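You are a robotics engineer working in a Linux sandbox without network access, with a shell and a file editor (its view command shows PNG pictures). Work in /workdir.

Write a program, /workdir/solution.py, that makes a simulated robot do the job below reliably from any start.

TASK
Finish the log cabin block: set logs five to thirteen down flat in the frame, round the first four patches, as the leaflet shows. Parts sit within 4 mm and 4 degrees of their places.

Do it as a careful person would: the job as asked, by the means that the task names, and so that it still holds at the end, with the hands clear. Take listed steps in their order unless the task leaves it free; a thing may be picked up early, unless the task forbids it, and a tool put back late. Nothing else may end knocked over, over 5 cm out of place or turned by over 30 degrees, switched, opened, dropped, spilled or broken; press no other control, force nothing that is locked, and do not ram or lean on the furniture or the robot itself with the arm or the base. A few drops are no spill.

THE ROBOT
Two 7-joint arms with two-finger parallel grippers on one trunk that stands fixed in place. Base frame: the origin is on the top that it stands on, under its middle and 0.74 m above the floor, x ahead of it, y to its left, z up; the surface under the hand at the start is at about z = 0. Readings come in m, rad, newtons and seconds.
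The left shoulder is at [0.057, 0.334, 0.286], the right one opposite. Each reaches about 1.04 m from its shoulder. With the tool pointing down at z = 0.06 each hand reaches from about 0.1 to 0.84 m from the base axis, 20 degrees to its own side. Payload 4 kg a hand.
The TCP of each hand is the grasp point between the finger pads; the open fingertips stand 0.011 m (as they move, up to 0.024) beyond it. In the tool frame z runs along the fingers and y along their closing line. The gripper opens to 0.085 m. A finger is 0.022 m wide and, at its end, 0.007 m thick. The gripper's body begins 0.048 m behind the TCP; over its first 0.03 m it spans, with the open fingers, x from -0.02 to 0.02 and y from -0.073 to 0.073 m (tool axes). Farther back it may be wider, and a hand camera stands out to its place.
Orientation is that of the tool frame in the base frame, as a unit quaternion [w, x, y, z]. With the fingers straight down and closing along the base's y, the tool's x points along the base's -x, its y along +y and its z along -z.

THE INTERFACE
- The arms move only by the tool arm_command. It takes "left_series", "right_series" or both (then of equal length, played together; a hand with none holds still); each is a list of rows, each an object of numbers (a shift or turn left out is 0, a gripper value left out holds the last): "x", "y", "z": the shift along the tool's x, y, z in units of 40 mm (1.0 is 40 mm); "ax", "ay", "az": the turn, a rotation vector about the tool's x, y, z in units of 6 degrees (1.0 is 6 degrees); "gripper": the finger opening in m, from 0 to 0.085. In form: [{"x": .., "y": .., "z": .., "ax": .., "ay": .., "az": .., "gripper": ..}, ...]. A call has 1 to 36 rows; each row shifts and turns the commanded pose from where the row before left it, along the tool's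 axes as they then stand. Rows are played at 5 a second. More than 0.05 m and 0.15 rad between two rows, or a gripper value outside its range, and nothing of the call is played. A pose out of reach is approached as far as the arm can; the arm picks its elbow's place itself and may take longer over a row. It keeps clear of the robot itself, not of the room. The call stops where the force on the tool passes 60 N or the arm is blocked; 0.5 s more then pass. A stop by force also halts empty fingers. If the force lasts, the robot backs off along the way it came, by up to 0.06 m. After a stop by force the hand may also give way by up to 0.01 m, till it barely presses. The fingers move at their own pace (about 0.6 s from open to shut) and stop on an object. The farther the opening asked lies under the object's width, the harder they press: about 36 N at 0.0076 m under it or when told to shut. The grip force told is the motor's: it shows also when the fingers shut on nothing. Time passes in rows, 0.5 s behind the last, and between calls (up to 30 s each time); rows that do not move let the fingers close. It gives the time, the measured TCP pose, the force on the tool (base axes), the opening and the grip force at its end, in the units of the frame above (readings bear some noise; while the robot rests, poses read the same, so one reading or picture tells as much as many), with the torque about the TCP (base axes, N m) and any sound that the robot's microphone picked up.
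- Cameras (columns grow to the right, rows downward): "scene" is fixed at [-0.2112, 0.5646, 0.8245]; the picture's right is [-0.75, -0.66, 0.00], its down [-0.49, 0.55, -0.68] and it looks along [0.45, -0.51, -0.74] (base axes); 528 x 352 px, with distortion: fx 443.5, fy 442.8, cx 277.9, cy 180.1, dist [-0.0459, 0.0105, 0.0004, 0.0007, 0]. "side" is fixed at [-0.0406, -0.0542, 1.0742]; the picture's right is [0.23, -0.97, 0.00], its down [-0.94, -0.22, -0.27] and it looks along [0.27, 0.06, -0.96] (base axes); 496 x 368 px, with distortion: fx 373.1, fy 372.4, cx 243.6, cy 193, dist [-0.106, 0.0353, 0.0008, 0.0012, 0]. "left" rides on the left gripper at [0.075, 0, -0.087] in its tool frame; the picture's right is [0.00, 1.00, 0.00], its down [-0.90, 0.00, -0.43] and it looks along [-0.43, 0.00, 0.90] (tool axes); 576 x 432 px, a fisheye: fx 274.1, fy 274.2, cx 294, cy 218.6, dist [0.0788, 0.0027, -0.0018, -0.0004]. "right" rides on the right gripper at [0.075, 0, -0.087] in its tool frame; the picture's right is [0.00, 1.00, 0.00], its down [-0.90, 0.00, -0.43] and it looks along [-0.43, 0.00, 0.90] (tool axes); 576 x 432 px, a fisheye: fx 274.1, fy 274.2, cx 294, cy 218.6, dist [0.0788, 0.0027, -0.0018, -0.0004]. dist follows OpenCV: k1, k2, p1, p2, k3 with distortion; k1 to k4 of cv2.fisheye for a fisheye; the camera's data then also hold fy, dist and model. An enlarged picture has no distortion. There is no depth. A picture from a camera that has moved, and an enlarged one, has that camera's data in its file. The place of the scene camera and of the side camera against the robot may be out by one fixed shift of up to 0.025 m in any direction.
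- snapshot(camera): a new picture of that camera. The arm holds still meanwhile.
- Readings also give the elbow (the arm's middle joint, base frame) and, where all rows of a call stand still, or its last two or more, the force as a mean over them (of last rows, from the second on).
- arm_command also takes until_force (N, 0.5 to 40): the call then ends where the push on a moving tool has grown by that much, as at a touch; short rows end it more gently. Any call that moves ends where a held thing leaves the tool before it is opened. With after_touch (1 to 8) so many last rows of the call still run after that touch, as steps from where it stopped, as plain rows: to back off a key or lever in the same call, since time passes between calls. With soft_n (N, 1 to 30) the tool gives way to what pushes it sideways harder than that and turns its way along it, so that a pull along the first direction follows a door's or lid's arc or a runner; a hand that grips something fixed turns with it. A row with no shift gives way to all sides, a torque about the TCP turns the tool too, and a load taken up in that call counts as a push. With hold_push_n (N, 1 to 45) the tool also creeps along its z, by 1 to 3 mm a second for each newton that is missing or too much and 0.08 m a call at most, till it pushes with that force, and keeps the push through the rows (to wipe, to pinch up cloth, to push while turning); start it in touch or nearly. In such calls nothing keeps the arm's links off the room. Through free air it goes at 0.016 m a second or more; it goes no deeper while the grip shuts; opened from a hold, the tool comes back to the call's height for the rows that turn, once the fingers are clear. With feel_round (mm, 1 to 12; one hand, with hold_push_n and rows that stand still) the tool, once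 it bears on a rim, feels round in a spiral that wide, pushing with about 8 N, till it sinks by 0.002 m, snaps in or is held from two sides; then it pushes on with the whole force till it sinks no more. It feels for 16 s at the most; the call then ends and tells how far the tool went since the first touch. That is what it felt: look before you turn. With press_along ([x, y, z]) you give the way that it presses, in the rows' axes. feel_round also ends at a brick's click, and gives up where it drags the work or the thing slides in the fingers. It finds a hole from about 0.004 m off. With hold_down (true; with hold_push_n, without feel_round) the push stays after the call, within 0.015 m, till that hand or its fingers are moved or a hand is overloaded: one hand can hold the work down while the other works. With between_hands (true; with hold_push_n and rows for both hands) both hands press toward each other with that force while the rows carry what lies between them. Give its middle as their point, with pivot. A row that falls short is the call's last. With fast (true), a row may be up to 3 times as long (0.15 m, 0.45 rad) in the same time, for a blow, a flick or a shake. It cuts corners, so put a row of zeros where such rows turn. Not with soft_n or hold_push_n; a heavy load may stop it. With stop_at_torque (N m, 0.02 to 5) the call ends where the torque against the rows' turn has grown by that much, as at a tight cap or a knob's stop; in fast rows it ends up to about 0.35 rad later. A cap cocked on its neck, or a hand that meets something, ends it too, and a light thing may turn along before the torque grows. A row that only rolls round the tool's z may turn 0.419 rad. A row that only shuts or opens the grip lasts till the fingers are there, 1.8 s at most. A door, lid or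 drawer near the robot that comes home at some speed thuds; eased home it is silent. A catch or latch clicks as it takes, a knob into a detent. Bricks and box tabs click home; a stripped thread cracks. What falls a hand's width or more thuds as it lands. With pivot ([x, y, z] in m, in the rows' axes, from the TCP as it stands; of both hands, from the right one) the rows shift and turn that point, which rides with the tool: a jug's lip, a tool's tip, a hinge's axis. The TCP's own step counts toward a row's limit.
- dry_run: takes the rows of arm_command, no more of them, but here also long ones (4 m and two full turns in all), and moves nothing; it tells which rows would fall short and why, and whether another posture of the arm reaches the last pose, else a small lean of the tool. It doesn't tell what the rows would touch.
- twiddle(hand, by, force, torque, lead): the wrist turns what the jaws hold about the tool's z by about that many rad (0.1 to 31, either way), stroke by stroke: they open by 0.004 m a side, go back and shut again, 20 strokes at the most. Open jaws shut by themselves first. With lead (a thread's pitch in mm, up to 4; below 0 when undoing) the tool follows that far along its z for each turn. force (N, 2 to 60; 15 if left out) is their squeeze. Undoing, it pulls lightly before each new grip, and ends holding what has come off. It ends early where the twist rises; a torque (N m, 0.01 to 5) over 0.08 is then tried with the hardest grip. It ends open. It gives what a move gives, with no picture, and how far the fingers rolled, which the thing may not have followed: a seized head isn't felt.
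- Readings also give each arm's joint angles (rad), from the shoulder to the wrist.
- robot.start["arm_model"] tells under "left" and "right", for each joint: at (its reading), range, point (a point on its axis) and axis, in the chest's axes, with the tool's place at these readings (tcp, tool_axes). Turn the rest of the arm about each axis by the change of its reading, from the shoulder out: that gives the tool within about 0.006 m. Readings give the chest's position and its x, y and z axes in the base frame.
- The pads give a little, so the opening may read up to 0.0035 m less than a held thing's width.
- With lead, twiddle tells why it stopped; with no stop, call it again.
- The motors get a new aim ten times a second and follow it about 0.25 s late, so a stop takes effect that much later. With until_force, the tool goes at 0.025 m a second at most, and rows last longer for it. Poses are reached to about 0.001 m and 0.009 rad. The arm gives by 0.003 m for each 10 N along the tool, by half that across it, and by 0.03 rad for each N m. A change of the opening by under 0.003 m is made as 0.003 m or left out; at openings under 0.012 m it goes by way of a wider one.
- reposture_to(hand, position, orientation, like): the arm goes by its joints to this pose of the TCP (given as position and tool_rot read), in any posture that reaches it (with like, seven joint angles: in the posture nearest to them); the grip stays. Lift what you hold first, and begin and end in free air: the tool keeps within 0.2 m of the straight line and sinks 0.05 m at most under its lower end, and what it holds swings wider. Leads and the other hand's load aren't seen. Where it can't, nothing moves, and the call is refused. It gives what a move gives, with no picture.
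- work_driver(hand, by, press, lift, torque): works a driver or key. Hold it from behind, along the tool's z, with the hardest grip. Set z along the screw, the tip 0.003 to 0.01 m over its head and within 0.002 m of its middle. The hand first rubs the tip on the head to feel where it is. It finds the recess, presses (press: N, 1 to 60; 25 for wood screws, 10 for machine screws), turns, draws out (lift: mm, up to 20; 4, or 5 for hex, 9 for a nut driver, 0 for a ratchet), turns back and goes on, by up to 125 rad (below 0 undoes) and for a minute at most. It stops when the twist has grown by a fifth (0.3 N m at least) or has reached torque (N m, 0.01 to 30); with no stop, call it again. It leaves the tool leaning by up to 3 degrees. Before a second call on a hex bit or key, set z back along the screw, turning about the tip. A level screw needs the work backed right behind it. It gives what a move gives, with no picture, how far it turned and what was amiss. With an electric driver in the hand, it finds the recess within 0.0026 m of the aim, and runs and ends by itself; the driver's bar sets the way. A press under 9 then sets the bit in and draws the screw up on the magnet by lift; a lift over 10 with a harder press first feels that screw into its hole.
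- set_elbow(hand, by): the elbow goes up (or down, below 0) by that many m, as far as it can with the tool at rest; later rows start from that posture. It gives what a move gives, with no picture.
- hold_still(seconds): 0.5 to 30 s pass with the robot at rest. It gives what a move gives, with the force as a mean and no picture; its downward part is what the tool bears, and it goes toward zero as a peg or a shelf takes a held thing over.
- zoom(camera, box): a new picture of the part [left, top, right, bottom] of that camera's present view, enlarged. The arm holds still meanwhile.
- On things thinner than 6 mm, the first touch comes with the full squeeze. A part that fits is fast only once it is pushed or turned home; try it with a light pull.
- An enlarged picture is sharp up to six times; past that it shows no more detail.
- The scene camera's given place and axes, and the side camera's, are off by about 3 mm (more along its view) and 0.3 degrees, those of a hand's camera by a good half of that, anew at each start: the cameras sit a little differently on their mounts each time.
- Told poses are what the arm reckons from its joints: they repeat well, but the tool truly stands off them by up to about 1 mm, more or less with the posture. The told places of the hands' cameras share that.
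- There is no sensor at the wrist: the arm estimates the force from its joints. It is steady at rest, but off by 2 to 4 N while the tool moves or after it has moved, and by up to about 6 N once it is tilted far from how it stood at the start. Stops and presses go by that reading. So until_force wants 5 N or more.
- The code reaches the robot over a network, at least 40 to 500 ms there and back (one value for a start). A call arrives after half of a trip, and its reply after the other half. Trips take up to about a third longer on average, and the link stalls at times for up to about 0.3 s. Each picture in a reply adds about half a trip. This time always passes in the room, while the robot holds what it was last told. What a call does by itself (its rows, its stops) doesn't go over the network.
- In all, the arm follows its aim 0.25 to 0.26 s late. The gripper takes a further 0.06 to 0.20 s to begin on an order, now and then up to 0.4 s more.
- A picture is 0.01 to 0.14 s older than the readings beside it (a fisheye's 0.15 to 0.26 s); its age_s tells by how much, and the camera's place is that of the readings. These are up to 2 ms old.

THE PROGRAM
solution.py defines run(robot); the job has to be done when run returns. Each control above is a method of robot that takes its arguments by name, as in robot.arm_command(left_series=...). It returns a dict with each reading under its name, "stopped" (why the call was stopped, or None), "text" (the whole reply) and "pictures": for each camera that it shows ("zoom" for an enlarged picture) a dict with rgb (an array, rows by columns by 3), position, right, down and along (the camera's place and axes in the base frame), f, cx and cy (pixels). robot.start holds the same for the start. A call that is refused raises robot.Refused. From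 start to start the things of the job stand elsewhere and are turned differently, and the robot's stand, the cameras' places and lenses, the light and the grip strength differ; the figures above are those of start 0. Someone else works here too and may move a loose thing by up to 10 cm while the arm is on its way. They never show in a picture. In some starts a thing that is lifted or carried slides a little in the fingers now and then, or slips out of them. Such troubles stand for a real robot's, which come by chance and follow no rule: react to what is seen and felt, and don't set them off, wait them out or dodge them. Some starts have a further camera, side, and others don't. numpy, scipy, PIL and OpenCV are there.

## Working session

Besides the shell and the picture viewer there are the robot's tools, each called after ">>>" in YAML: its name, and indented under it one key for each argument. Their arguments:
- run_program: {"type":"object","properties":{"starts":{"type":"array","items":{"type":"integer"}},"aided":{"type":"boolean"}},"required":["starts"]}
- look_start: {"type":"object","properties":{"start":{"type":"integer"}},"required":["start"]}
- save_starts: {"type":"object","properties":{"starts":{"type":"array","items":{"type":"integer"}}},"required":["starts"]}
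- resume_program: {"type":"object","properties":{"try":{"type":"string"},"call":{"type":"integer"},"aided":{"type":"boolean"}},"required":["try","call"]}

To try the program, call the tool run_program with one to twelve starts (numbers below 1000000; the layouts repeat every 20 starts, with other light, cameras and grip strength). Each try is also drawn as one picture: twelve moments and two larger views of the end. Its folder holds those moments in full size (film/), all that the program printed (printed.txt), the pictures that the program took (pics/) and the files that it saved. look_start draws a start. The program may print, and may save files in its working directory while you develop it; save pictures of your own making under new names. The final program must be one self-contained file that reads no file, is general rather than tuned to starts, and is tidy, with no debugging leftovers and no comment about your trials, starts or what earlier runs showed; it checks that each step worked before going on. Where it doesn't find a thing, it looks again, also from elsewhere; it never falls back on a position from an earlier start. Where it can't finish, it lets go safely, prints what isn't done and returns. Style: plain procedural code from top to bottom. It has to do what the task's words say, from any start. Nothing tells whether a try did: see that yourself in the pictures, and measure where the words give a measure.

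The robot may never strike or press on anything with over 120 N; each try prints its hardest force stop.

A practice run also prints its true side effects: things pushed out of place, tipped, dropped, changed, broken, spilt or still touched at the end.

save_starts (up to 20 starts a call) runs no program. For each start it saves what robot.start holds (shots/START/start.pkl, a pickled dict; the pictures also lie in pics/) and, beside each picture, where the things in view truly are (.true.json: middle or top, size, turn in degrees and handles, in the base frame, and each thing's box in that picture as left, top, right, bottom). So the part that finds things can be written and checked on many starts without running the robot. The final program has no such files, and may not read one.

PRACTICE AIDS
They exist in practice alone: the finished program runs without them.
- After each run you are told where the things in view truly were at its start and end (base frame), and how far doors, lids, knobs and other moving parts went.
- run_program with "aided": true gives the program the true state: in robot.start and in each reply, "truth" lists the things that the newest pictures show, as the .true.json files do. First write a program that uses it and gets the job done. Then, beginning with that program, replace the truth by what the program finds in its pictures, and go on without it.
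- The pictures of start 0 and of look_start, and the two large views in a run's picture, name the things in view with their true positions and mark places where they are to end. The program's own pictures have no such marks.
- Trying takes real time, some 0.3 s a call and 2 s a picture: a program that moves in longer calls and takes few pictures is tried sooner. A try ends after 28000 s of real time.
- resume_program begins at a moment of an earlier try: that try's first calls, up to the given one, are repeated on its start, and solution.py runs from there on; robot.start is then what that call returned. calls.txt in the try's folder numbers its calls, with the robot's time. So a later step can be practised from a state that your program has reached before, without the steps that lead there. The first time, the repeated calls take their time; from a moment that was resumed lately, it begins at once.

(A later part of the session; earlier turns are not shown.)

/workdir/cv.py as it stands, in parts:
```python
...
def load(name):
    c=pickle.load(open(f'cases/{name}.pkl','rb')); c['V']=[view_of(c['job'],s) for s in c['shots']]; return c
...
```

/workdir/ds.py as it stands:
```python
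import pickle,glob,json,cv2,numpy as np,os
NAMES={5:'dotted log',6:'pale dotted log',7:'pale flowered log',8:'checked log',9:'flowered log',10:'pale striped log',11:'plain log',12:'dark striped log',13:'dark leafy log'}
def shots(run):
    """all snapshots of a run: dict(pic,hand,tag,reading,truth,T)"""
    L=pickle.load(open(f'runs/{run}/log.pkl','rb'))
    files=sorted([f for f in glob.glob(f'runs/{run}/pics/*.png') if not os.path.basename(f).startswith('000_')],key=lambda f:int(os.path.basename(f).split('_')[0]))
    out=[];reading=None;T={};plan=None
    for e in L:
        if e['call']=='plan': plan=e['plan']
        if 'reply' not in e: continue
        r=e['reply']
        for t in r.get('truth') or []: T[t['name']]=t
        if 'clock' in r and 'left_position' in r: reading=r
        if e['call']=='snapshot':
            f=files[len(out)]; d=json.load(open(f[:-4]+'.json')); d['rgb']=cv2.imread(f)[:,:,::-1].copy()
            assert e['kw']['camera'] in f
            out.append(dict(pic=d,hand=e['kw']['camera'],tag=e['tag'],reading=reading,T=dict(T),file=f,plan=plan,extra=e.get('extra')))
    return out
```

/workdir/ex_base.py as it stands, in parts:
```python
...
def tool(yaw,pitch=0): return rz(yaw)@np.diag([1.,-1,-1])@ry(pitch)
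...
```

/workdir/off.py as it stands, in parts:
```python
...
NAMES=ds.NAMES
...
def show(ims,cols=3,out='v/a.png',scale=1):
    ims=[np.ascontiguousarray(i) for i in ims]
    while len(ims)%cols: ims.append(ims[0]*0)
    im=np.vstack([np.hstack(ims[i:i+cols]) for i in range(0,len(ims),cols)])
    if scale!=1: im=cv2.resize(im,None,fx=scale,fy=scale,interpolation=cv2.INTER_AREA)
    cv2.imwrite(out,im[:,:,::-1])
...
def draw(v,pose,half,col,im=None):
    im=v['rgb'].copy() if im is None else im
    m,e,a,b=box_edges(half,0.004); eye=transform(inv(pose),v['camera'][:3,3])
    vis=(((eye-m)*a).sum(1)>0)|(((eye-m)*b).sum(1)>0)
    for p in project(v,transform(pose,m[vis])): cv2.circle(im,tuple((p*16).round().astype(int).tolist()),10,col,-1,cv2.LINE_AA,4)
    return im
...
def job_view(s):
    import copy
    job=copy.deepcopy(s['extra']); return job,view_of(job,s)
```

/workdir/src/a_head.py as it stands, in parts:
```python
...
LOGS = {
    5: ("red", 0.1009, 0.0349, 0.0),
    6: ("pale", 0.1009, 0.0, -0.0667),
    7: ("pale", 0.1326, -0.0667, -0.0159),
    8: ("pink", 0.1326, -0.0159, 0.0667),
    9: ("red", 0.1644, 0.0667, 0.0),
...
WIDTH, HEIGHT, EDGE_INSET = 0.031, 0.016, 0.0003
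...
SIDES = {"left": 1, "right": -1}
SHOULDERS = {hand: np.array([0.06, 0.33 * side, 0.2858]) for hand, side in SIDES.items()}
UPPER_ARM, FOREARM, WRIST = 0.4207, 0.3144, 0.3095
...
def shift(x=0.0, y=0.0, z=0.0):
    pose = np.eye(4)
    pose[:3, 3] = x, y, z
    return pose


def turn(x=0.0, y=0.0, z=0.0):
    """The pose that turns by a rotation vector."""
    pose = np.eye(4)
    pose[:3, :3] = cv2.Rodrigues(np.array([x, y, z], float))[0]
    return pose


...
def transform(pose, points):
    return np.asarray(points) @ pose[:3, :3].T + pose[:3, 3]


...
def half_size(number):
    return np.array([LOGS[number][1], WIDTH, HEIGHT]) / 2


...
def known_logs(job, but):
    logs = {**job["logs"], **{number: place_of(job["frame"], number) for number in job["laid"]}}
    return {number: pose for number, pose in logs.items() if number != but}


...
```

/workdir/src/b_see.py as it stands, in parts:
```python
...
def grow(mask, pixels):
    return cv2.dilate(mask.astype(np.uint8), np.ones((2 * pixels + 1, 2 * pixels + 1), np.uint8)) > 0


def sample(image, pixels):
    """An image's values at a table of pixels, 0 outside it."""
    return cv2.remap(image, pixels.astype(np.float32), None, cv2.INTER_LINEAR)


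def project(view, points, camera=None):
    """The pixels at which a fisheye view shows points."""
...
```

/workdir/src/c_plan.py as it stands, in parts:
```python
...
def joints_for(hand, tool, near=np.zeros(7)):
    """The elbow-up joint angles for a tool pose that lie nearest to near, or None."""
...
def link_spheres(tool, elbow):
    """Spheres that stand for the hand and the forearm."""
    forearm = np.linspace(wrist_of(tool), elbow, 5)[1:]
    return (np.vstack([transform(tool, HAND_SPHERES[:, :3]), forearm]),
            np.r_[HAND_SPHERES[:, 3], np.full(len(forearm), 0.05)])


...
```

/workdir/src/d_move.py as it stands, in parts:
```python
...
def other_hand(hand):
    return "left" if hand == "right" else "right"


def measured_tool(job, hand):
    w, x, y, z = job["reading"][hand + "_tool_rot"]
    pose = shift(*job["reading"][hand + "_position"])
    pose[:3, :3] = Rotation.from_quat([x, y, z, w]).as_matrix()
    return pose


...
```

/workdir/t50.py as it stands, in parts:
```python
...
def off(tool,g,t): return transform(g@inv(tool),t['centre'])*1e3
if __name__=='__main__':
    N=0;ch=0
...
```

View /workdir/runs/029_start82/film.png

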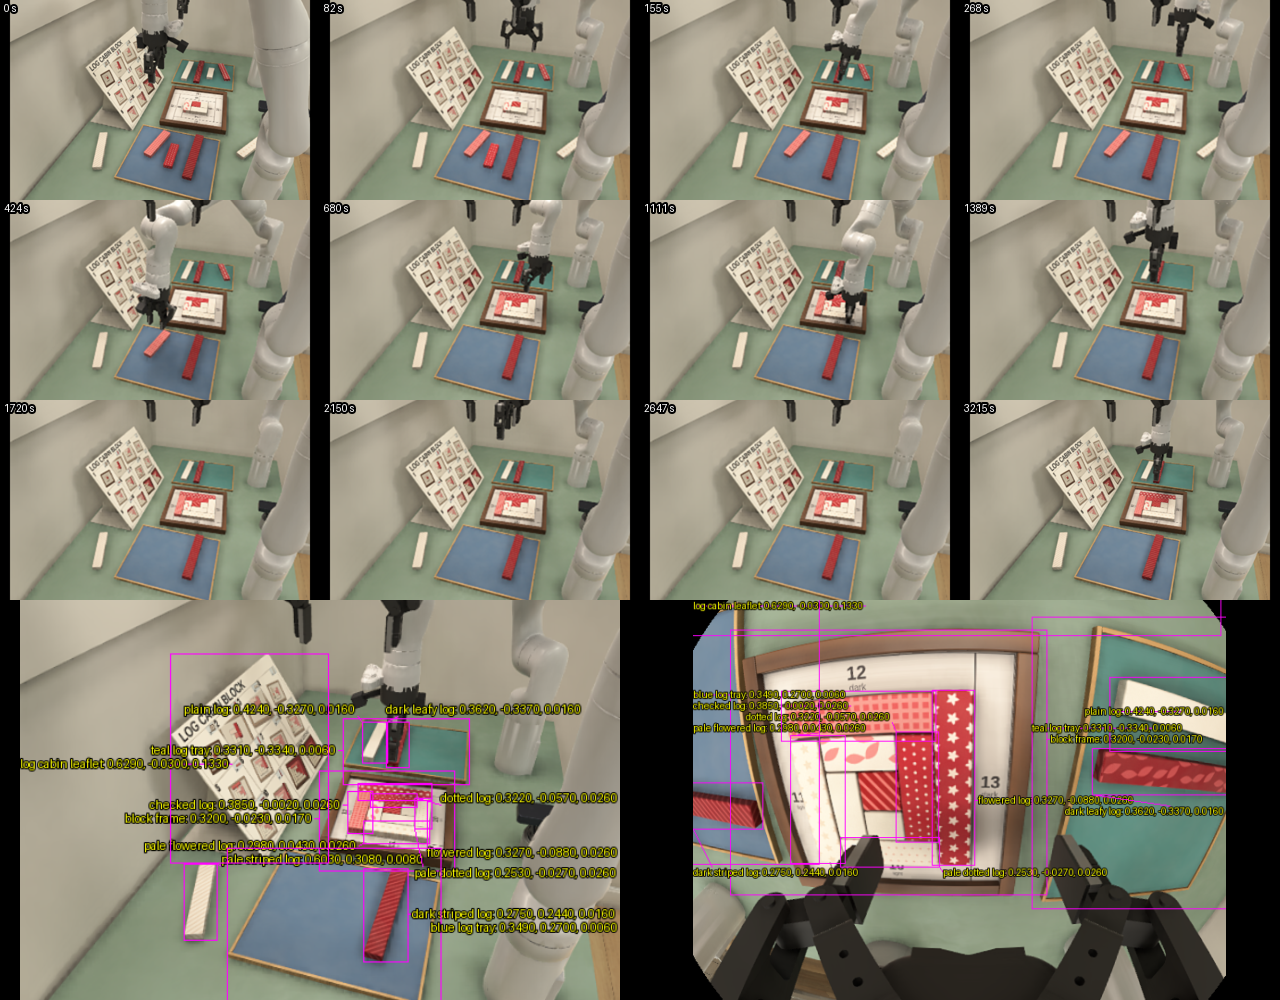

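```bash
cd /workdir && LIM=30 python3 ev3.py 029_start82 9 10 5 6 7 8; LIM=30 python3 ev3.py 029_start86; cat t34.py; cat off.py
```

```text
029_start82
  5 Sv+Sk+G+In>[65p11]1,-1,0 y-0 | >[523p93]0,-1,0 y-0 FIT16/0/t0 | >[532p95]0,-1,0 y-0 NONE | >[532p95]0,-1,0 y-0 NONE | Sv+Sk>[567p101]0,-1,0 y-0 FIT19/0/t0 | >[578p103]0,-1,0 y-0 FIT16/1/t0 | G>[591p106]0,-1,0 y-0 NONE | Sv+Sk>[626p112]0,-1,0 y-0 FIT19/0/t0 | >[637p114]0,-1,0 y-0 FIT16/0/t0 | G>[652p117]0,-1,0 y-0 NONE | Sv+Sk>[687p123]0,-1,0 y-0 FIT19/0/t0 | >[698p125]0,-1,0 y-0 FIT20/1/t0 | G>[711p128]0,-1,0 y-0 NONE | Sv+Sk>[746p134]0,-1,0 y-0 FIT19/0/t0 | >[757p136]0,-1,0 y-0 FIT20/1/t0 | G>[770p139]0,-1,0 y-0 NONE | Sv+Sk>[805p145]0,-1,0 y-0 FIT19/0/t0 | >[816p147]0,-1,0 y-0 FIT16/1/t0 | G>[829p150]0,-1,0 y-0 NONE | Sv+Sk>[864p156]0,-1,0 y-0 FIT19/0/t0 | >[875p158]0,-1,0 y-0 FIT20/1/t0 | G>[888p161]0,-1,0 y-0 FIT20/1/t0 | >[897p163]0,-1,0 y-0 FIT20/1/t0 | G>[910p166]0,-1,0 y-0 FIT20/1/t0 | >[919p168]0,-1,0 y-0 FIT20/1/t0 | G>[932p171]0,-1,0 y-0 FIT20/1/t0 | >[943p173]0,-1,0 y-0 NONE | >[943p173]0,-1,0 y-0 NONE | Sv+Sk>[978p179]0,-1,0 y-0 FIT19/0/t0 | >[989p181]0,-1,0 y-0 FIT16/1/t0 ...
  6 Sv+Sk+G+In>[104p18]-1,2,0 y-2 | Sl>[128p22]-1,-0,0 y-0 
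  7 Sv+Sk+G+In>[167p29]-1,1,0 y-0 
  8 Sv+Sk+G+In>[206p36]0,-0,0 y-0 FIT3/0/t0 
  9 Sv+Sk+G>[234p42]48,284,-10 y-75 | G+In>[264p47]-2,-1,0 y-0 | >[331p59]-2,-1,0 y-0 FIT3/0/t0 | >[420p75]-2,-1,0 y-0 FIT3/0/t0 | >[512p91]-2,-1,0 y-0 FIT3/0/t0 
  10 Sv+Sk>[299p53]310,-404,-18 y17 NONE | Sk>[310p55]310,-404,-18 y17 FIT376/73/t90 | To>[322p57]310,-404,-18 y17 FIT373/73/t0 | >[331p59]310,-404,-18 y17 FIT372/73/t0 | Pu>[343p61]310,-404,-18 y17 FIT382/73/t0 | >[365p65]310,-404,-18 y17 NONE | >[365p65]310,-404,-18 y17 NONE | Sv+Sk>[400p71]310,-404,-18 y17 NONE | Sk>[411p73]310,-404,-18 y17 FIT373/73/t0 | >[420p75]310,-404,-18 y17 FIT372/73/t0 | Pu>[432p77]310,-404,-18 y17 FIT382/73/t0 | >[454p81]310,-404,-18 y17 NONE | >[454p81]310,-404,-18 y17 NONE | Sv+Sk>[489p87]310,-404,-18 y17 NONE | Sk>[500p89]310,-404,-18 y17 FIT375/73/t90 | To>[512p91]310,-404,-18 y17 FIT372/73/t0 
029_start86
  5 Sv+Sk+G+In>[66p11]-0,-1,0 y-0 | Sv+Sk>[182p26]-0,-1,0 y-0 
  6 Sv+Sk+G>[94p17]-242,-87,-10 y10 | G+In>[122p22]-1,-0,0 y-0 | >[419p62]-0,-0,0 y-0 FIT11/0/t0 
  7 Pu>[220p31]-110,279,-10 y-74 | Pu>[264p38]-112,310,-10 y-80 | G+In>[294p43]-0,-0,0 y-0 
  8 Sv+Sk>[319p47]-338,200,-18 y47 | G+stop>[345p49]15,-67,16 y-0 | G+In>[380p55]1,-0,0 y-0 
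  9 Sv+Sk+G+In>[419p62]-1,1,0 y-1 
  10 Sv+Sk+G+In>[478p73]-1,0,0 y-0 
  11 Sv+Sk+G+In>[517p80]-0,0,0 y-0 
  12 Sv+Sk+G+In>[556p87]1,-1,0 y-0 FIT2/0/t0 
  13 Sv+Sk+G+In>[595p94]-0,0,0 y0 FIT2/0/t0 
from off import *
run=sys.argv[1]; S=ds.shots(run); ims=[]
for k in map(int,sys.argv[2:]):
    s=S[k]; T=s['T']; F=at_height(tp(T['block frame']),0); o=[]
    for n in LOGS:
        t=T[NAMES[n]]; P=place_of(F,n); D=inv(P)@same_way(tp(t),P)
        if norm(D[:2,3])<0.12: o.append(f"{n}:{D[0,3]*1e3:.0f},{D[1,3]*1e3:.0f},{D[2,3]*1e3:.0f} y{np.degrees(yaw_of(D)):.0f} T{t['tilt']}")
    print(k,s['tag'][:30],' | '.join(o)); ims.append(s['pic']['rgb'])
show(ims,2)
import ds,time,sys,pickle
for f in('a_head','b_see','b_find','b_fit','c_plan'):
    try: exec(open(f'src/{f}.py').read())
    except FileNotFoundError: pass
exec(open('src/d_move.py').read())
np.set_printoptions(precision=2,suppress=True,linewidth=170)
NAMES=ds.NAMES
def tp(t): return flat_pose(*t['centre'],np.radians(t['yaw']))
def newjob(): return dict(table={},mount={h:np.eye(4) for h in SIDES},aim={},logs={},laid=[],barred=[])
def view_of(job,s):
    job['reading']=s['reading']
    for h in SIDES: job['aim'][h]=measured_tool(job,h)
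    v=make_view(job,s['hand'],s['pic']); v['rgb']=s['pic']['rgb']; return v
def show(ims,cols=3,out='v/a.png',scale=1):
    ims=[np.ascontiguousarray(i) for i in ims]
    while len(ims)%cols: ims.append(ims[0]*0)
    im=np.vstack([np.hstack(ims[i:i+cols]) for i in range(0,len(ims),cols)])
    if scale!=1: im=cv2.resize(im,None,fx=scale,fy=scale,interpolation=cv2.INTER_AREA)
    cv2.imwrite(out,im[:,:,::-1])
def classes(v):
    c={'red':(255,0,0),'pale':(255,255,255),'brown':(130,60,20),'table':(0,150,0),'tray':(0,80,255)}
    im=sum(v[k][...,None]*np.array(x) for k,x in c.items()).clip(0,255)
    im[~v['seen']]=im[~v['seen']]*.3+np.array([70,0,90])
    return im.astype(np.uint8)
def draw(v,pose,half,col,im=None):
    im=v['rgb'].copy() if im is None else im
    m,e,a,b=box_edges(half,0.004); eye=transform(inv(pose),v['camera'][:3,3])
    vis=(((eye-m)*a).sum(1)>0)|(((eye-m)*b).sum(1)>0)
    for p in project(v,transform(pose,m[vis])): cv2.circle(im,tuple((p*16).round().astype(int).tolist()),10,col,-1,cv2.LINE_AA,4)
    return im
def state(job,s,n):
    T=s['T']; job['laid']=[k for k in LOGS if k!=n and abs(T[NAMES[k]]['centre'][2]-0.026)<0.002 and norm(place_of(tp(T['block frame']),k)[:2,3]-T[NAMES[k]]['centre'][:2])<0.005]
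    job['logs']={k:tp(T[NAMES[k]]) for k in LOGS if k!=n and k not in job['laid']}
    if norm(job['frame'][:2,3]-T['block frame']['centre'][:2])>0.003: job['frame']=at_height(tp(T['block frame']),0)
RUNS=['010_start40','010_start41','010_start43','010_start44','010_start46','010_start47']
def err(A,B,p=2*np.pi):
    D=inv(A)@B
    if p<4 and D[0,0]<0: D=D@turn(z=np.pi)
    return np.r_[D[:3,3]*1e3,np.degrees(rotation_vector(D))]
def setup(run):
    S=ds.shots(run); job=newjob(); V=[view_of(job,s) for s in S[:2]]
    job['frame']=find_frame(V,np.eye(4))[1]; job['leaflet']=find_leaflet(V); job['walls']=find_walls(V); job['trays']=find_trays(V); job['cal']={}
    for h in SIDES:
        C=[view_of(job,s) for s in S if s['tag']=='cal' and s['hand']==h]
        F,M,q=fit_frame(C,job['frame'],[],0.002); job['mount'][h]=M
        C=[view_of(job,s) for s in S if s['tag']=='cal' and s['hand']==h]
        job['frame']=F=with_pink_patch_toward_y(C[0],F,np.eye(4)); job['cal'][h]=F,q,C
    return S,job
def job_view(s):
    import copy
    job=copy.deepcopy(s['extra']); return job,view_of(job,s)
```

```bash
cd /workdir && python3 - <<'E'
import pickle,numpy as np
np.set_printoptions(precision=3,suppress=True,linewidth=170)
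i=0
for e in pickle.load(open('runs/029_start86/log.pkl','rb')):
    if e['call']=='spy':
        if e['tag']=='plan_transfer' and 130<i<275: r=e['result']; print('  plan',r and (r['hand'],round(r['fingers']*1e3,1),round(r['grip'][0,3]*1e3)))
        continue
    i+=1
    if i in (133,135,136,138,195,197,218,221,222,262,331) : print(i,e['tag'],{k:np.array(v) for k,v in e['kw'].items() if 'series' not in k and k!='hand'},e['kw'].get('hand'),e.get('refused') or e['reply']['text'][:200])
E
```

```text
  plan ('right', np.float64(1.5), -48)
133 7 go_to<approach {'position': array([0.179, 0.319, 0.16 ]), 'orientation': array([-0.124,  0.691,  0.701,  0.122]), 'like': array([ 1.353,  0.726,  0.   ,  1.34 , -0.117,  0.738,  0.306])} right it found no way there; nothing moved
135 7 go_to<approach {'position': array([0.179, 0.319, 0.16 ]), 'orientation': array([-0.124,  0.691,  0.701,  0.122]), 'like': array([ 1.353,  0.726,  0.   ,  1.34 , -0.117,  0.738,  0.306])} right it found no way there; nothing moved
136 7 go_to<approach {'position': array([0.179, 0.319, 0.13 ]), 'orientation': array([-0.124,  0.691,  0.701,  0.122]), 'like': array([ 1.353,  0.763,  0.   ,  1.375, -0.128,  0.667,  0.319])} right it found no way there; nothing moved
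138 7 go_to<approach {'position': array([0.179, 0.319, 0.13 ]), 'orientation': array([-0.124,  0.691,  0.701,  0.122]), 'like': array([ 1.353,  0.763,  0.   ,  1.375, -0.128,  0.667,  0.319])} right it found no way there; nothing moved
  plan ('right', np.float64(1.4), -50)
  plan ('right', np.float64(1.4), -42)
  plan ('right', np.float64(1.5), -48)
  plan ('right', np.float64(1.3), -43)
  plan ('right', np.float64(1.3), -35)
  plan ('right', np.float64(1.4), 28)
  plan ('right', np.float64(1.4), -50)
  plan ('right', np.float64(-6.5), 0)
  plan ('right', np.float64(-6.5), 0)
  plan ('right', np.float64(1.4), -42)
195 7 go_to<approach {'position': array([0.178, 0.325, 0.16 ]), 'orientation': array([-0.182,  0.688, -0.678, -0.184]), 'like': array([ 1.334,  0.672,  0.   ,  1.536, -0.296,  0.441, -2.654])} right it found no way there; nothing moved
197 7 go_to<approach {'position': array([0.178, 0.325, 0.16 ]), 'orientation': array([-0.182,  0.688, -0.678, -0.184]), 'like': array([ 1.334,  0.672,  0.   ,  1.536, -0.296,  0.441, -2.654])} right it found no way there; nothing moved
  plan ('right', np.float64(1.3), -55)
  plan ('right', np.float64(1.3), 15)
  plan ('right', np.float64(1.5), 26)
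  plan ('left', np.float64(1.4), 30)
  plan ('right', np.float64(1.5), 26)
  plan ('right', np.float64(1.8), -16)
  plan ('right', np.float64(1.5), 26)
  plan ('right', np.float64(1.3), -15)
  plan ('right', 3.0, -18)
218 7 inspect<push<push_free {} None clock: 447.8
left_position: [0.3404, 0.2998, 0.4999]
left_tool_rot: [0.0, 0.706, 0.708, -0.002]
left_force: [-0.5, -0.9, -1.3]
left_ft_torque: [0.3, 0.01, 0.01]
left_width: 0.0852
left_grasp_force: 0.
  plan ('right', np.float64(2.4), -8)
221 7 go_to<approach {} None clock: 466.0
left_position: [0.3404, 0.2998, 0.4999]
left_tool_rot: [0.0, 0.706, 0.708, -0.002]
left_force: [-0.7, -0.8, -1.4]
left_ft_torque: [0.29, 0.0, 0.03]
left_width: 0.0852
left_grasp_force: 0.
  plan ('right', np.float64(2.4), -6)
222 7 go_to<approach {} None clock: 469.4
left_position: [0.3404, 0.2998, 0.4999]
left_tool_rot: [0.0, 0.706, 0.708, -0.002]
left_force: [-0.5, -0.9, -1.3]
left_ft_torque: [0.29, 0.03, 0.0]
left_width: 0.0852
left_grasp_force: 0.
  plan ('right', np.float64(2.5), -26)
  plan ('right', np.float64(2.4), -10)
  plan ('right', np.float64(-6.5), 0)
  plan ('right', np.float64(-6.5), 0)
  plan ('right', np.float64(2.5), -24)
  plan ('right', np.float64(2.4), -8)
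  plan ('right', np.float64(2.8), 6)
  plan ('right', np.float64(2.3), -13)
  plan ('right', 3.0, 6)
  plan ('right', np.float64(2.4), -8)
  plan ('right', np.float64(2.6), 14)
  plan ('right', np.float64(2.4), -10)
  plan ('right', np.float64(3.0), 2)
  plan ('left', 3.0, 50)
  plan ('right', np.float64(0.5), -14)
  plan ('right', np.float64(2.4), -10)
  plan ('right', 3.0, 16)
  plan ('right', 3.0, -22)
  plan ('right', np.float64(1.6), -20)
  plan ('right', 3.0, -35)
  plan ('right', np.float64(2.5), 30)
262 7 inspect<push<push_free {} None clock: 573.3
left_position: [0.3404, 0.2998, 0.4999]
left_tool_rot: [0.0, 0.706, 0.708, -0.002]
left_force: [-0.6, -0.5, -1.3]
left_ft_torque: [0.21, -0.03, 0.03]
left_width: 0.0852
left_grasp_force: 
  plan ('right', np.float64(2.1), -12)
331 8 let_go<transfer {'until_force': array(8)} None clock: 732.0
left_position: [0.2573, 0.0689, 0.0599]
left_tool_rot: [-0.001, 0.748, 0.664, 0.0]
left_force: [-1.0, -1.9, -0.1]
left_ft_torque: [0.25, -0.18, 0.16]
left_width: 0.0308
left_grasp_force: 
```

```bash
cd /workdir && cat > t53.py <<'E'
from off import *
run=sys.argv[1]; S=ds.shots(run); ims=[]
L=pickle.load(open(f'runs/{run}/log.pkl','rb')); k=-1; want=list(map(int,sys.argv[2:]))
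for e in L:
    if e['call']=='snapshot': k+=1
    if e['call']=='spy' and e['tag']=='log_is_there' and k in want:
        job,v=job_view(S[k]); n,pose=e['args'][:2]
        im=draw(v,pose,half_size(n),(0,255,0) if e['result'] else (255,255,0))
        for m,p in known_logs(job,n).items(): im=draw(v,p,half_size(m),(0,0,255),im)
        ims.append(im); print(k,n,e['result'],job['laid'],list(job['logs']))
show(ims,2)
E
python3 t53.py 029_start82 55 57 93 103
```

```text
55 10 True [5, 6, 7, 8, 9] [12, 13, 11]
57 10 True [5, 6, 7, 8, 9] [12, 13, 11, 10]
93 5 True [] [12, 11, 13, 10, 9, 5, 6, 7, 8]
103 5 True [] [10, 9, 6, 7, 8, 13, 12, 11, 5]
```

View /workdir/v/a.png

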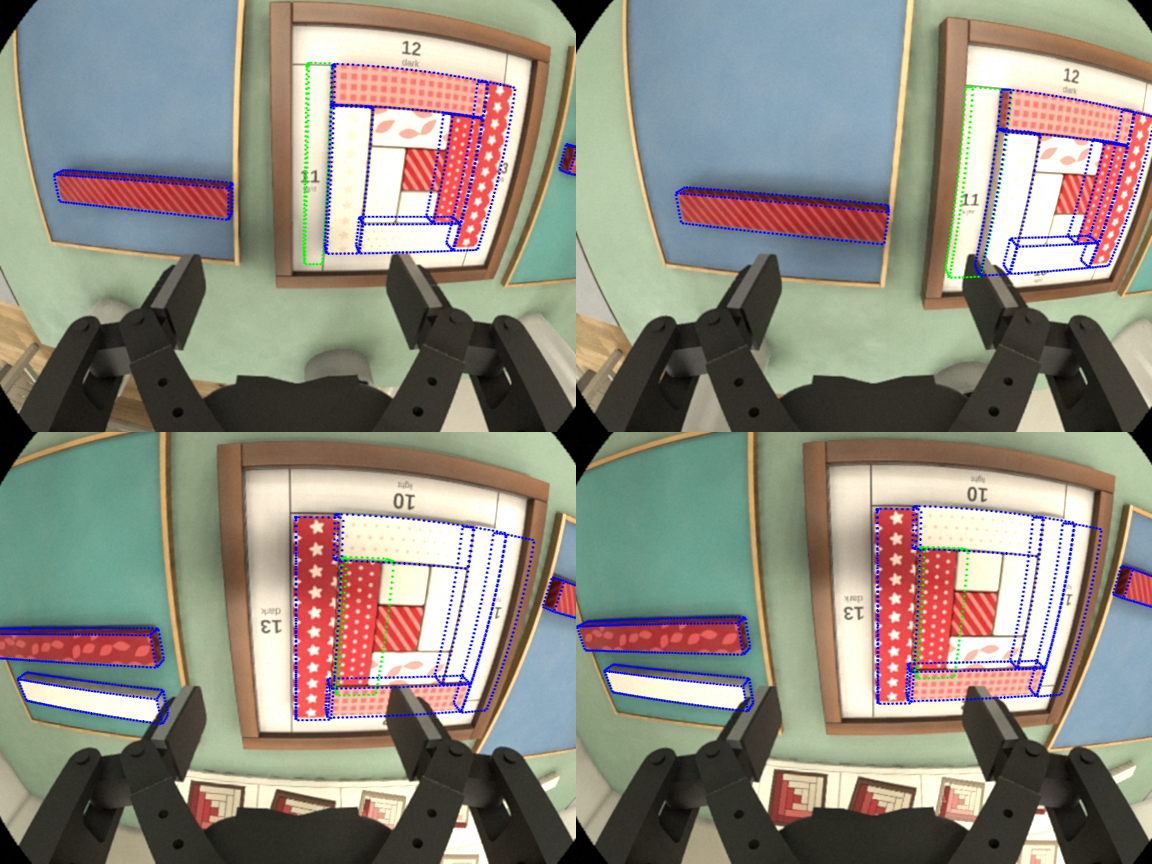

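```bash
cd /workdir && ls runs | tr '\n' ' '; nproc; cat ds.py; cat > t54.py <<'E'
from off import *
import glob,os
from multiprocessing import Pool
def one(run):
    out=[]
    try:
        S=ds.shots(run); L=pickle.load(open(f'runs/{run}/log.pkl','rb'))
    except Exception as ex: return out
    k=-1; T={}; tag=''
    for e in L:
        if e['call']!='spy':
            tag=e['tag']
            for t in (e.get('reply') or {}).get('truth') or []: T[t['name']]=t
        if e['call']=='snapshot': k+=1
        if e['call']=='spy' and e['tag']=='log_is_there' and e['result'] and LOGS[e['args'][0]][0]=='pale' and S[k].get('extra'):
            n,pose=e['args'][:2]; ks=[k-1,k] if 'inspect' in tag else [k]
            try: V=[job_view(S[j])[1] for j in ks]
            except Exception as ex: print(run,repr(ex)); return out
            t=T[NAMES[n]]; d=norm(pose[:3,3]-t['centre'])
            core=pose,half_size(n)-[0.004,0.004,HEIGHT/2-0.001]
            up,half=abs(pose[2,:3]).argmax(),half_size(n)
            face=np.insert(np.mgrid[-0.9:0.9:120j,-0.7:0.7:16j].transpose(1,2,0),up,np.sign(pose[2,up]),axis=-1)
            vals=[]
            for v in V:
                bh=cv2.morphologyEx(v['tones'][...,2].copy(),cv2.MORPH_BLACKHAT,np.ones((7,7),np.uint8))
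                px=project(v,transform(pose,face*half)); ok=sample(grow(~v['seen'],6).astype(np.float32),px)==0
                x=sample(bh,px)[ok]; vals.append(np.percentile(x,99) if len(x)>100 else 0)
            out.append((run,k,n,d,by,vals) if 0 else (run,k,n,d,norm(pose[:2,3]-T['block frame']['centre'][:2]),vals))
    return out
if __name__=='__main__':
    runs=[r[5:] for r in sorted(glob.glob('runs/0[12]*')) if os.path.exists(r+'/log.pkl') and r[5:8]>='015']
    R=sum(Pool(4).map(one,runs,1),[]); pickle.dump(R,open('ph.pkl','wb'))
    good=[r for r in R if r[3]<0.006]; bad=[r for r in R if r[3]>=0.006]
    print(len(good),np.percentile([min(r[5]) for r in good],[50,90,99,100]),np.percentile([max(r[5]) for r in good],[50,90,99,100]))
    for r in sorted(good,key=lambda r:-min(r[5]))[:12]: print('good',r[:3],round(r[3]*1e3),round(r[4]*1e3),np.array(r[5]))
    for r in bad: print('bad',r[:3],round(r[3]*1e3),round(r[4]*1e3),np.array(r[5]))
E
timeout 560 python3 t54.py
```

```text
002_start1 003_start0 004_start0 005_start0 006_start0 007_start12 008_start22 008_start23 008_start26 008_start29 008_start32 008_start35 009_start40 009_start41 010_start40 010_start41 010_start43 010_start44 010_start46 010_start47 011_start40 011_start43 012_start43 013_start42 013_start45 013_start48 013_start49 013_start51 013_start53 014_start54 014_start57 015_start58 015_start61 016_start61 017_start42 018_start42 019_start62 019_start63 019_start64 019_start65 021_start66 021_start67 021_start68 021_start69 021_start70 021_start71 022_start72 022_start73 022_start74 022_start75 022_start76 022_start77 023_start78 023_start79 023_start80 023_start81 024_start201 024_start204 024_start206 024_start209 024_start213 024_start217 029_start209 029_start82 029_start86 2
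import pickle,glob,json,cv2,numpy as np,os
NAMES={5:'dotted log',6:'pale dotted log',7:'pale flowered log',8:'checked log',9:'flowered log',10:'pale striped log',11:'plain log',12:'dark striped log',13:'dark leafy log'}
def shots(run):
    """all snapshots of a run: dict(pic,hand,tag,reading,truth,T)"""
    L=pickle.load(open(f'runs/{run}/log.pkl','rb'))
    files=sorted([f for f in glob.glob(f'runs/{run}/pics/*.png') if not os.path.basename(f).startswith('000_')],key=lambda f:int(os.path.basename(f).split('_')[0]))
    out=[];reading=None;T={};plan=None
    for e in L:
        if e['call']=='plan': plan=e['plan']
        if 'reply' not in e: continue
        r=e['reply']
        for t in r.get('truth') or []: T[t['name']]=t
        if 'clock' in r and 'left_position' in r: reading=r
        if e['call']=='snapshot':
            f=files[len(out)]; d=json.load(open(f[:-4]+'.json')); d['rgb']=cv2.imread(f)[:,:,::-1].copy()
            assert e['kw']['camera'] in f
            out.append(dict(pic=d,hand=e['kw']['camera'],tag=e['tag'],reading=reading,T=dict(T),file=f,plan=plan,extra=e.get('extra')))
    return out
358 [0.06 0.1  0.14 0.15] [0.07 0.1  0.14 0.15]
good ('022_start77', 21, 6) 2 303 [0.15]
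good ('023_start80', 21, 6) 2 341 [0.14]
good ('021_start66', 34, 6) 1 314 [0.14]
good ('022_start74', 21, 6) 1 300 [0.14]
good ('029_start209', 15, 6) 0 286 [0.14]
good ('023_start78', 21, 6) 1 310 [0.14]
good ('022_start73', 21, 6) 1 327 [0.14]
good ('023_start79', 21, 6) 0 342 [0.13]
good ('015_start61', 39, 6) 1 361 [0.13]
good ('022_start75', 21, 6) 0 311 [0.13]
good ('019_start63', 21, 6) 1 309 [0.13]
good ('022_start76', 21, 6) 0 328 [0.12]
bad ('015_start58', 108, 11) 7 99 [0.01 0.01]
bad ('015_start61', 49, 6) 9 66 [0.08 0.01]
bad ('015_start61', 127, 11) 8 99 [0.01 0.01]
bad ('029_start82', 55, 10) 376 96 [0.4  0.39]
bad ('029_start82', 57, 10) 373 98 [0.46 0.34]
bad ('029_start82', 59, 10) 372 98 [0.46 0.45]
bad ('029_start82', 61, 10) 382 74 [0.61 0.68]
bad ('029_start82', 73, 10) 373 98 [0.44 0.44]
bad ('029_start82', 75, 10) 372 98 [0.43 0.46]
bad ('029_start82', 77, 10) 382 74 [0.52 0.32]
bad ('029_start82', 89, 10) 375 96 [0.33 0.38]
bad ('029_start82', 91, 10) 372 98 [0.48 0.39]
bad ('029_start86', 62, 6) 11 77 [0.04 0.06]
```

```bash
cd /workdir && python3 - <<'E'
import pickle,numpy as np,glob,os
np.set_printoptions(precision=2,suppress=True,linewidth=170)
ok=[];no=[];reach=[];J=[]
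for run in sorted(glob.glob('runs/0[12]*')):
    if run[5:8]<'015' or not os.path.exists(run+'/log.pkl'): continue
    for e in pickle.load(open(run+'/log.pkl','rb')):
        if e['call']=='reposture_to':
            (no if 'refused' in e else ok).append((e['kw']['like'][0],run[5:],e['kw']['hand'],np.array(e['kw']['like']),np.array(e['kw']['position'])))
        if e['call']=='arm_command' and 'reply' in e:
            h='left' if 'left_series' in e['kw'] else 'right'; j=e['reply'][h+'_joint angles']; J.append((j[0],run[5:],h,np.array(j)))
            if 'out of reach' in e['reply']['text']: reach.append((run[5:],h,np.array(j),np.array(e['reply'][h+'_position']),[l for l in e['reply']['text'].split('\n') if 'reach' in l]))
for x in sorted(ok,key=lambda x:-x[0])[:14]: print('ok',*x[1:])
seen=set()
for x in sorted(no,key=lambda x:x[0]):
    key=(x[1],round(x[0],2))
    if key not in seen: print('no',*x[1:]); seen.add(key)
for x in reach: print(*x)
for x in sorted([j for j in J if j[1][:3]!='029'],key=lambda x:-x[0])[:5]: print('J',*x[1:])
E
```

```text
ok 019_start64 right [ 1.62  0.37  0.    1.43 -0.01  1.26  0.16] [0.03 0.15 0.3 ]
ok 022_start72 right [1.59 0.45 0.   1.29 0.   1.4  2.66] [0.05 0.16 0.3 ]
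ok 022_start73 right [1.57 0.5  0.   1.22 0.07 1.36 2.28] [0.08 0.2  0.3 ]
ok 021_start67 right [1.54 0.47 0.   1.27 0.03 1.32 2.77] [0.09 0.2  0.3 ]
ok 023_start79 right [1.54 0.47 0.   1.27 0.   1.4  2.61] [0.08 0.17 0.3 ]
ok 029_start82 right [ 1.53  0.4   0.    1.37  0.    1.37 -0.57] [0.08 0.14 0.3 ]
ok 019_start62 right [ 1.53  0.41  0.    1.37  0.    1.37 -0.58] [0.08 0.14 0.3 ]
ok 022_start75 right [1.52 0.54 0.   1.15 0.   1.45 2.96] [0.09 0.2  0.3 ]
ok 015_start58 right [1.52 0.52 0.   1.19 0.   1.44 2.88] [0.09 0.19 0.3 ]
ok 019_start64 left [ 1.51  0.37  0.    1.43 -0.02  1.26  0.23] [ 0.08 -0.15  0.3 ]
ok 023_start78 right [1.51 0.51 0.   1.19 0.   1.43 2.89] [0.09 0.19 0.3 ]
ok 019_start63 right [1.49 0.38 0.   1.41 0.   1.36 0.4 ] [0.1  0.13 0.3 ]
ok 022_start74 right [ 1.49  0.27  0.    1.56  0.03  1.39 -2.77] [0.1  0.06 0.3 ]
ok 021_start70 left [ 1.48  0.31  0.    1.52 -0.06  1.14  0.37] [ 0.09 -0.15  0.3 ]
no 029_start86 right [ 1.31  0.65  0.    1.7  -1.03  0.2   1.23] [0.18 0.33 0.16]
no 029_start86 right [ 1.32  0.65  0.    1.64 -0.54  0.3   0.74] [0.18 0.32 0.16]
no 029_start86 right [ 1.33  0.67  0.    1.54 -0.3   0.44  0.49] [0.18 0.33 0.16]
no 029_start86 right [ 1.34  0.69  0.    1.46 -0.19  0.58  0.38] [0.18 0.32 0.16]
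no 029_start86 right [ 1.35  0.73  0.    1.34 -0.12  0.74  0.31] [0.18 0.32 0.16]
no 029_start86 right [ 1.36  0.81  0.    1.25 -0.2   0.58  0.36] [0.18 0.4  0.16]
015_start58 left [ 1.94  0.76  0.69  1.87  0.18  0.49 -3.03] [ 0.26 -0.14  0.09] ["left hand out of reach, approached as far as the arm can: row 6 (row 6: the arm would meet the robot's body; short by 0.003 m and 0.105 rad)"]
029_start86 right [ 1.32  0.81 -0.04  1.23 -0.09  0.77  0.31] [0.19 0.34 0.15] ["right hand out of reach, approached as far as the arm can: row 3 (row 3: the arm would meet the robot's body; short by 0.008 m and 0.0 rad)"]
029_start86 right [ 1.32  0.82 -0.04  1.21 -0.08  0.78  0.31] [0.19 0.35 0.14] ["right hand out of reach, approached as far as the arm can: row 2 (row 2: the arm would meet the robot's body; short by 0.014 m and 0.017 rad)"]
029_start86 right [ 1.32  0.82 -0.04  1.21 -0.08  0.78  0.31] [0.19 0.35 0.14] ["right hand out of reach, approached as far as the arm can: row 2 (row 2: the arm would meet the robot's body; short by 0.025 m and 0.052 rad)"]
029_start86 right [ 1.32  0.82 -0.04  1.21 -0.08  0.78  0.31] [0.19 0.35 0.14] ["right hand out of reach, approached as far as the arm can: row 2 (row 2: the arm would meet the robot's body; short by 0.018 m and 0.052 rad)"]
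029_start86 right [ 1.32  0.82 -0.04  1.21 -0.08  0.78  0.31] [0.19 0.35 0.14] ["right hand out of reach, approached as far as the arm can: row 2 (row 2: the arm would meet the robot's body; short by 0.024 m and 0.052 rad)"]
029_start86 right [ 1.35  1.03 -0.05  0.71 -0.02  1.24  0.35] [0.19 0.38 0.15] ["right hand out of reach, approached as far as the arm can: row 2 (row 2: the arm would meet the robot's body; short by 0.006 m and 0.0 rad)"]
J 015_start58 left [ 1.94  0.76  0.69  1.87  0.18  0.49 -3.03]
J 022_start74 left [ 1.63  0.8   0.7   1.71 -0.33  0.6  -0.79]
J 019_start64 right [ 1.6   0.57 -0.04  1.75  0.01  0.74  0.14]
J 019_start64 right [ 1.6   0.57 -0.04  1.75  0.01  0.74  0.14]
J 019_start64 right [ 1.59  0.57 -0.04  1.74  0.02  0.74  0.15]
```

```bash
cd /workdir && cat > t55.py <<'E'
from off import *
import glob,os
R=[]
for run in sorted(glob.glob('runs/0[12]*')):
    if run[5:8]<'019' or not os.path.exists(run+'/log.pkl'): continue
    reading=None
    for e in pickle.load(open(run+'/log.pkl','rb')):
        if e['call']=='spy': continue
        r=e.get('reply')
        if r and 'left_elbow' in r: reading=r
        if e['call'] not in('reposture_to','arm_command') or reading is None: continue
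        job=dict(reading=reading)
        if e['call']=='reposture_to':
            h=e['kw']['hand']; w,x,y,z=e['kw']['orientation']; tool=shift(*e['kw']['position']); tool[:3,:3]=Rotation.from_quat([x,y,z,w]).as_matrix(); bad='refused' in e
        else:
            h='left' if 'left_series' in e['kw'] else 'right'; tool=measured_tool(job,h); bad='out of reach' in r['text']
        j=joints_for(h,tool)
        if j is None or j[0]<1: continue
        elbow=SHOULDERS[h]+transform(turn(z=-SIDES[h]*j[0])@turn(y=j[1]),[0,0,UPPER_ARM])
        pts,rad=link_spheres(tool,elbow); o=other_hand(h)
        up=np.linspace(SHOULDERS[o],np.array(reading[o+'_elbow']),15)
        d_up=(norm(pts[:,None]-up,axis=-1).min(1)-0.055-rad)
        x,y,z=pts.T; d_pole=np.hypot(x+0.24*(z-0.11),y)-0.02-rad
        d_post=np.hypot(np.hypot(x-0.06,y-SHOULDERS[o][1]),np.maximum(z-0.286,0))-0.05-rad
        R.append((bad,run[5:],h,d_up.min(),d_up.argmin(),d_pole.min(),d_pole.argmin(),d_post.min(),d_post.argmin(),tool[:3,3],elbow))
f=lambda r:print(r[0],r[1],r[2],*[f'{x*1e3:.0f}' if i%2==0 else f'({x})' for i,x in enumerate(r[3:9])],r[9],r[10])
seen=set()
for r in R:
    k=(r[1],round(r[3],2),round(r[7],2))
    if r[0] and k not in seen: f(r); seen.add(k)
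for c in (3,5,7):
    print()
    for r in sorted([r for r in R if not r[0]],key=lambda r:r[c])[:40:4]: f(r)
E
python3 t55.py
```

```text
True 029_start86 right 26 (5) 174 (14) 4 (5) [0.18 0.32 0.16] [ 0.12 -0.06  0.6 ]
True 029_start86 right 25 (7) 172 (15) 4 (5) [0.18 0.32 0.13] [ 0.12 -0.04  0.59]
True 029_start86 right 30 (7) 176 (14) 7 (5) [0.18 0.32 0.16] [ 0.12 -0.07  0.61]
True 029_start86 right 37 (9) 172 (15) 4 (4) [0.18 0.32 0.13] [ 0.12 -0.05  0.59]
True 029_start86 right 46 (9) 174 (14) 7 (4) [0.18 0.32 0.13] [ 0.12 -0.06  0.6 ]
True 029_start86 right 40 (7) 176 (15) 13 (5) [0.19 0.34 0.15] [ 0.13 -0.04  0.58]

False 021_start67 left 15 (4) 159 (15) 16 (4) [ 0.2  -0.33  0.2 ] [ 0.13 -0.02  0.5 ]
False 023_start78 right 19 (9) 122 (14) 6 (4) [0.11 0.25 0.12] [ 0.08 -0.06  0.61]
False 021_start71 right 21 (8) 151 (14) 11 (4) [0.14 0.26 0.16] [ 0.1  -0.07  0.61]
False 029_start86 right 22 (11) 155 (15) 25 (10) [0.18 0.45 0.04] [0.13 0.04 0.48]
False 029_start86 right 22 (11) 150 (15) 17 (5) [0.18 0.4  0.13] [0.13 0.04 0.47]
False 029_start86 right 23 (11) 156 (15) 25 (10) [0.18 0.45 0.04] [0.13 0.03 0.48]
False 029_start86 right 24 (11) 150 (15) 18 (5) [0.18 0.4  0.16] [0.13 0.04 0.47]
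False 021_start71 right 26 (9) 149 (14) 11 (4) [0.14 0.26 0.12] [ 0.1  -0.05  0.6 ]
False 021_start71 right 27 (9) 149 (14) 12 (4) [0.14 0.26 0.12] [ 0.1  -0.05  0.6 ]
False 022_start75 right 27 (11) 82 (6) 37 (10) [0.09 0.2  0.03] [ 0.07 -0.02  0.57]

False 022_start74 right 139 (11) 26 (4) 148 (11) [0.1  0.06 0.03] [ 0.08 -0.06  0.61]
False 022_start74 right 140 (11) 35 (4) 158 (10) [0.1  0.06 0.08] [ 0.08 -0.1   0.64]
False 022_start72 right 63 (11) 41 (6) 74 (9) [0.05 0.16 0.12] [ 0.05 -0.08  0.63]
False 022_start74 right 140 (11) 43 (4) 163 (9) [0.1  0.06 0.12] [ 0.08 -0.13  0.65]
False 023_start79 right 54 (11) 51 (6) 64 (10) [0.08 0.17 0.03] [ 0.07 -0.03  0.58]
False 029_start86 right 139 (6) 59 (5) 143 (6) [0.11 0.08 0.15] [ 0.08 -0.22  0.69]
False 019_start64 right 75 (7) 61 (13) 31 (6) [0.03 0.15 0.03] [ 0.04 -0.05  0.6 ]
False 022_start72 right 63 (11) 67 (6) 93 (2) [0.05 0.16 0.3 ] [ 0.06 -0.15  0.66]
False 021_start67 right 52 (11) 73 (6) 50 (8) [0.09 0.19 0.05] [ 0.07 -0.04  0.59]
False 019_start64 right 46 (6) 73 (13) 30 (6) [0.03 0.15 0.12] [ 0.05 -0.1   0.64]

False 023_start78 right 19 (9) 122 (14) 6 (4) [0.11 0.25 0.12] [ 0.08 -0.06  0.61]
False 023_start78 right 25 (9) 119 (14) 6 (4) [0.11 0.25 0.08] [ 0.08 -0.04  0.59]
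False 029_start86 right 23 (11) 154 (15) 8 (5) [0.18 0.38 0.04] [0.13 0.04 0.47]
False 029_start86 right 33 (7) 166 (15) 9 (5) [0.19 0.34 0.13] [ 0.13 -0.    0.54]
False 021_start71 right 26 (9) 149 (14) 11 (4) [0.14 0.26 0.12] [ 0.1  -0.05  0.6 ]
False 021_start71 right 36 (10) 145 (14) 12 (4) [0.14 0.26 0.03] [ 0.11 -0.01  0.56]
False 021_start67 left 33 (11) 158 (15) 16 (4) [ 0.2  -0.33  0.12] [ 0.13 -0.03  0.49]
False 021_start67 left 33 (11) 158 (15) 16 (4) [ 0.2  -0.33  0.12] [ 0.14 -0.03  0.49]
False 021_start67 left 32 (11) 158 (15) 17 (4) [ 0.2  -0.33  0.08] [ 0.14 -0.04  0.48]
False 029_start86 right 23 (11) 150 (15) 18 (5) [0.18 0.4  0.13] [0.13 0.04 0.47]
```

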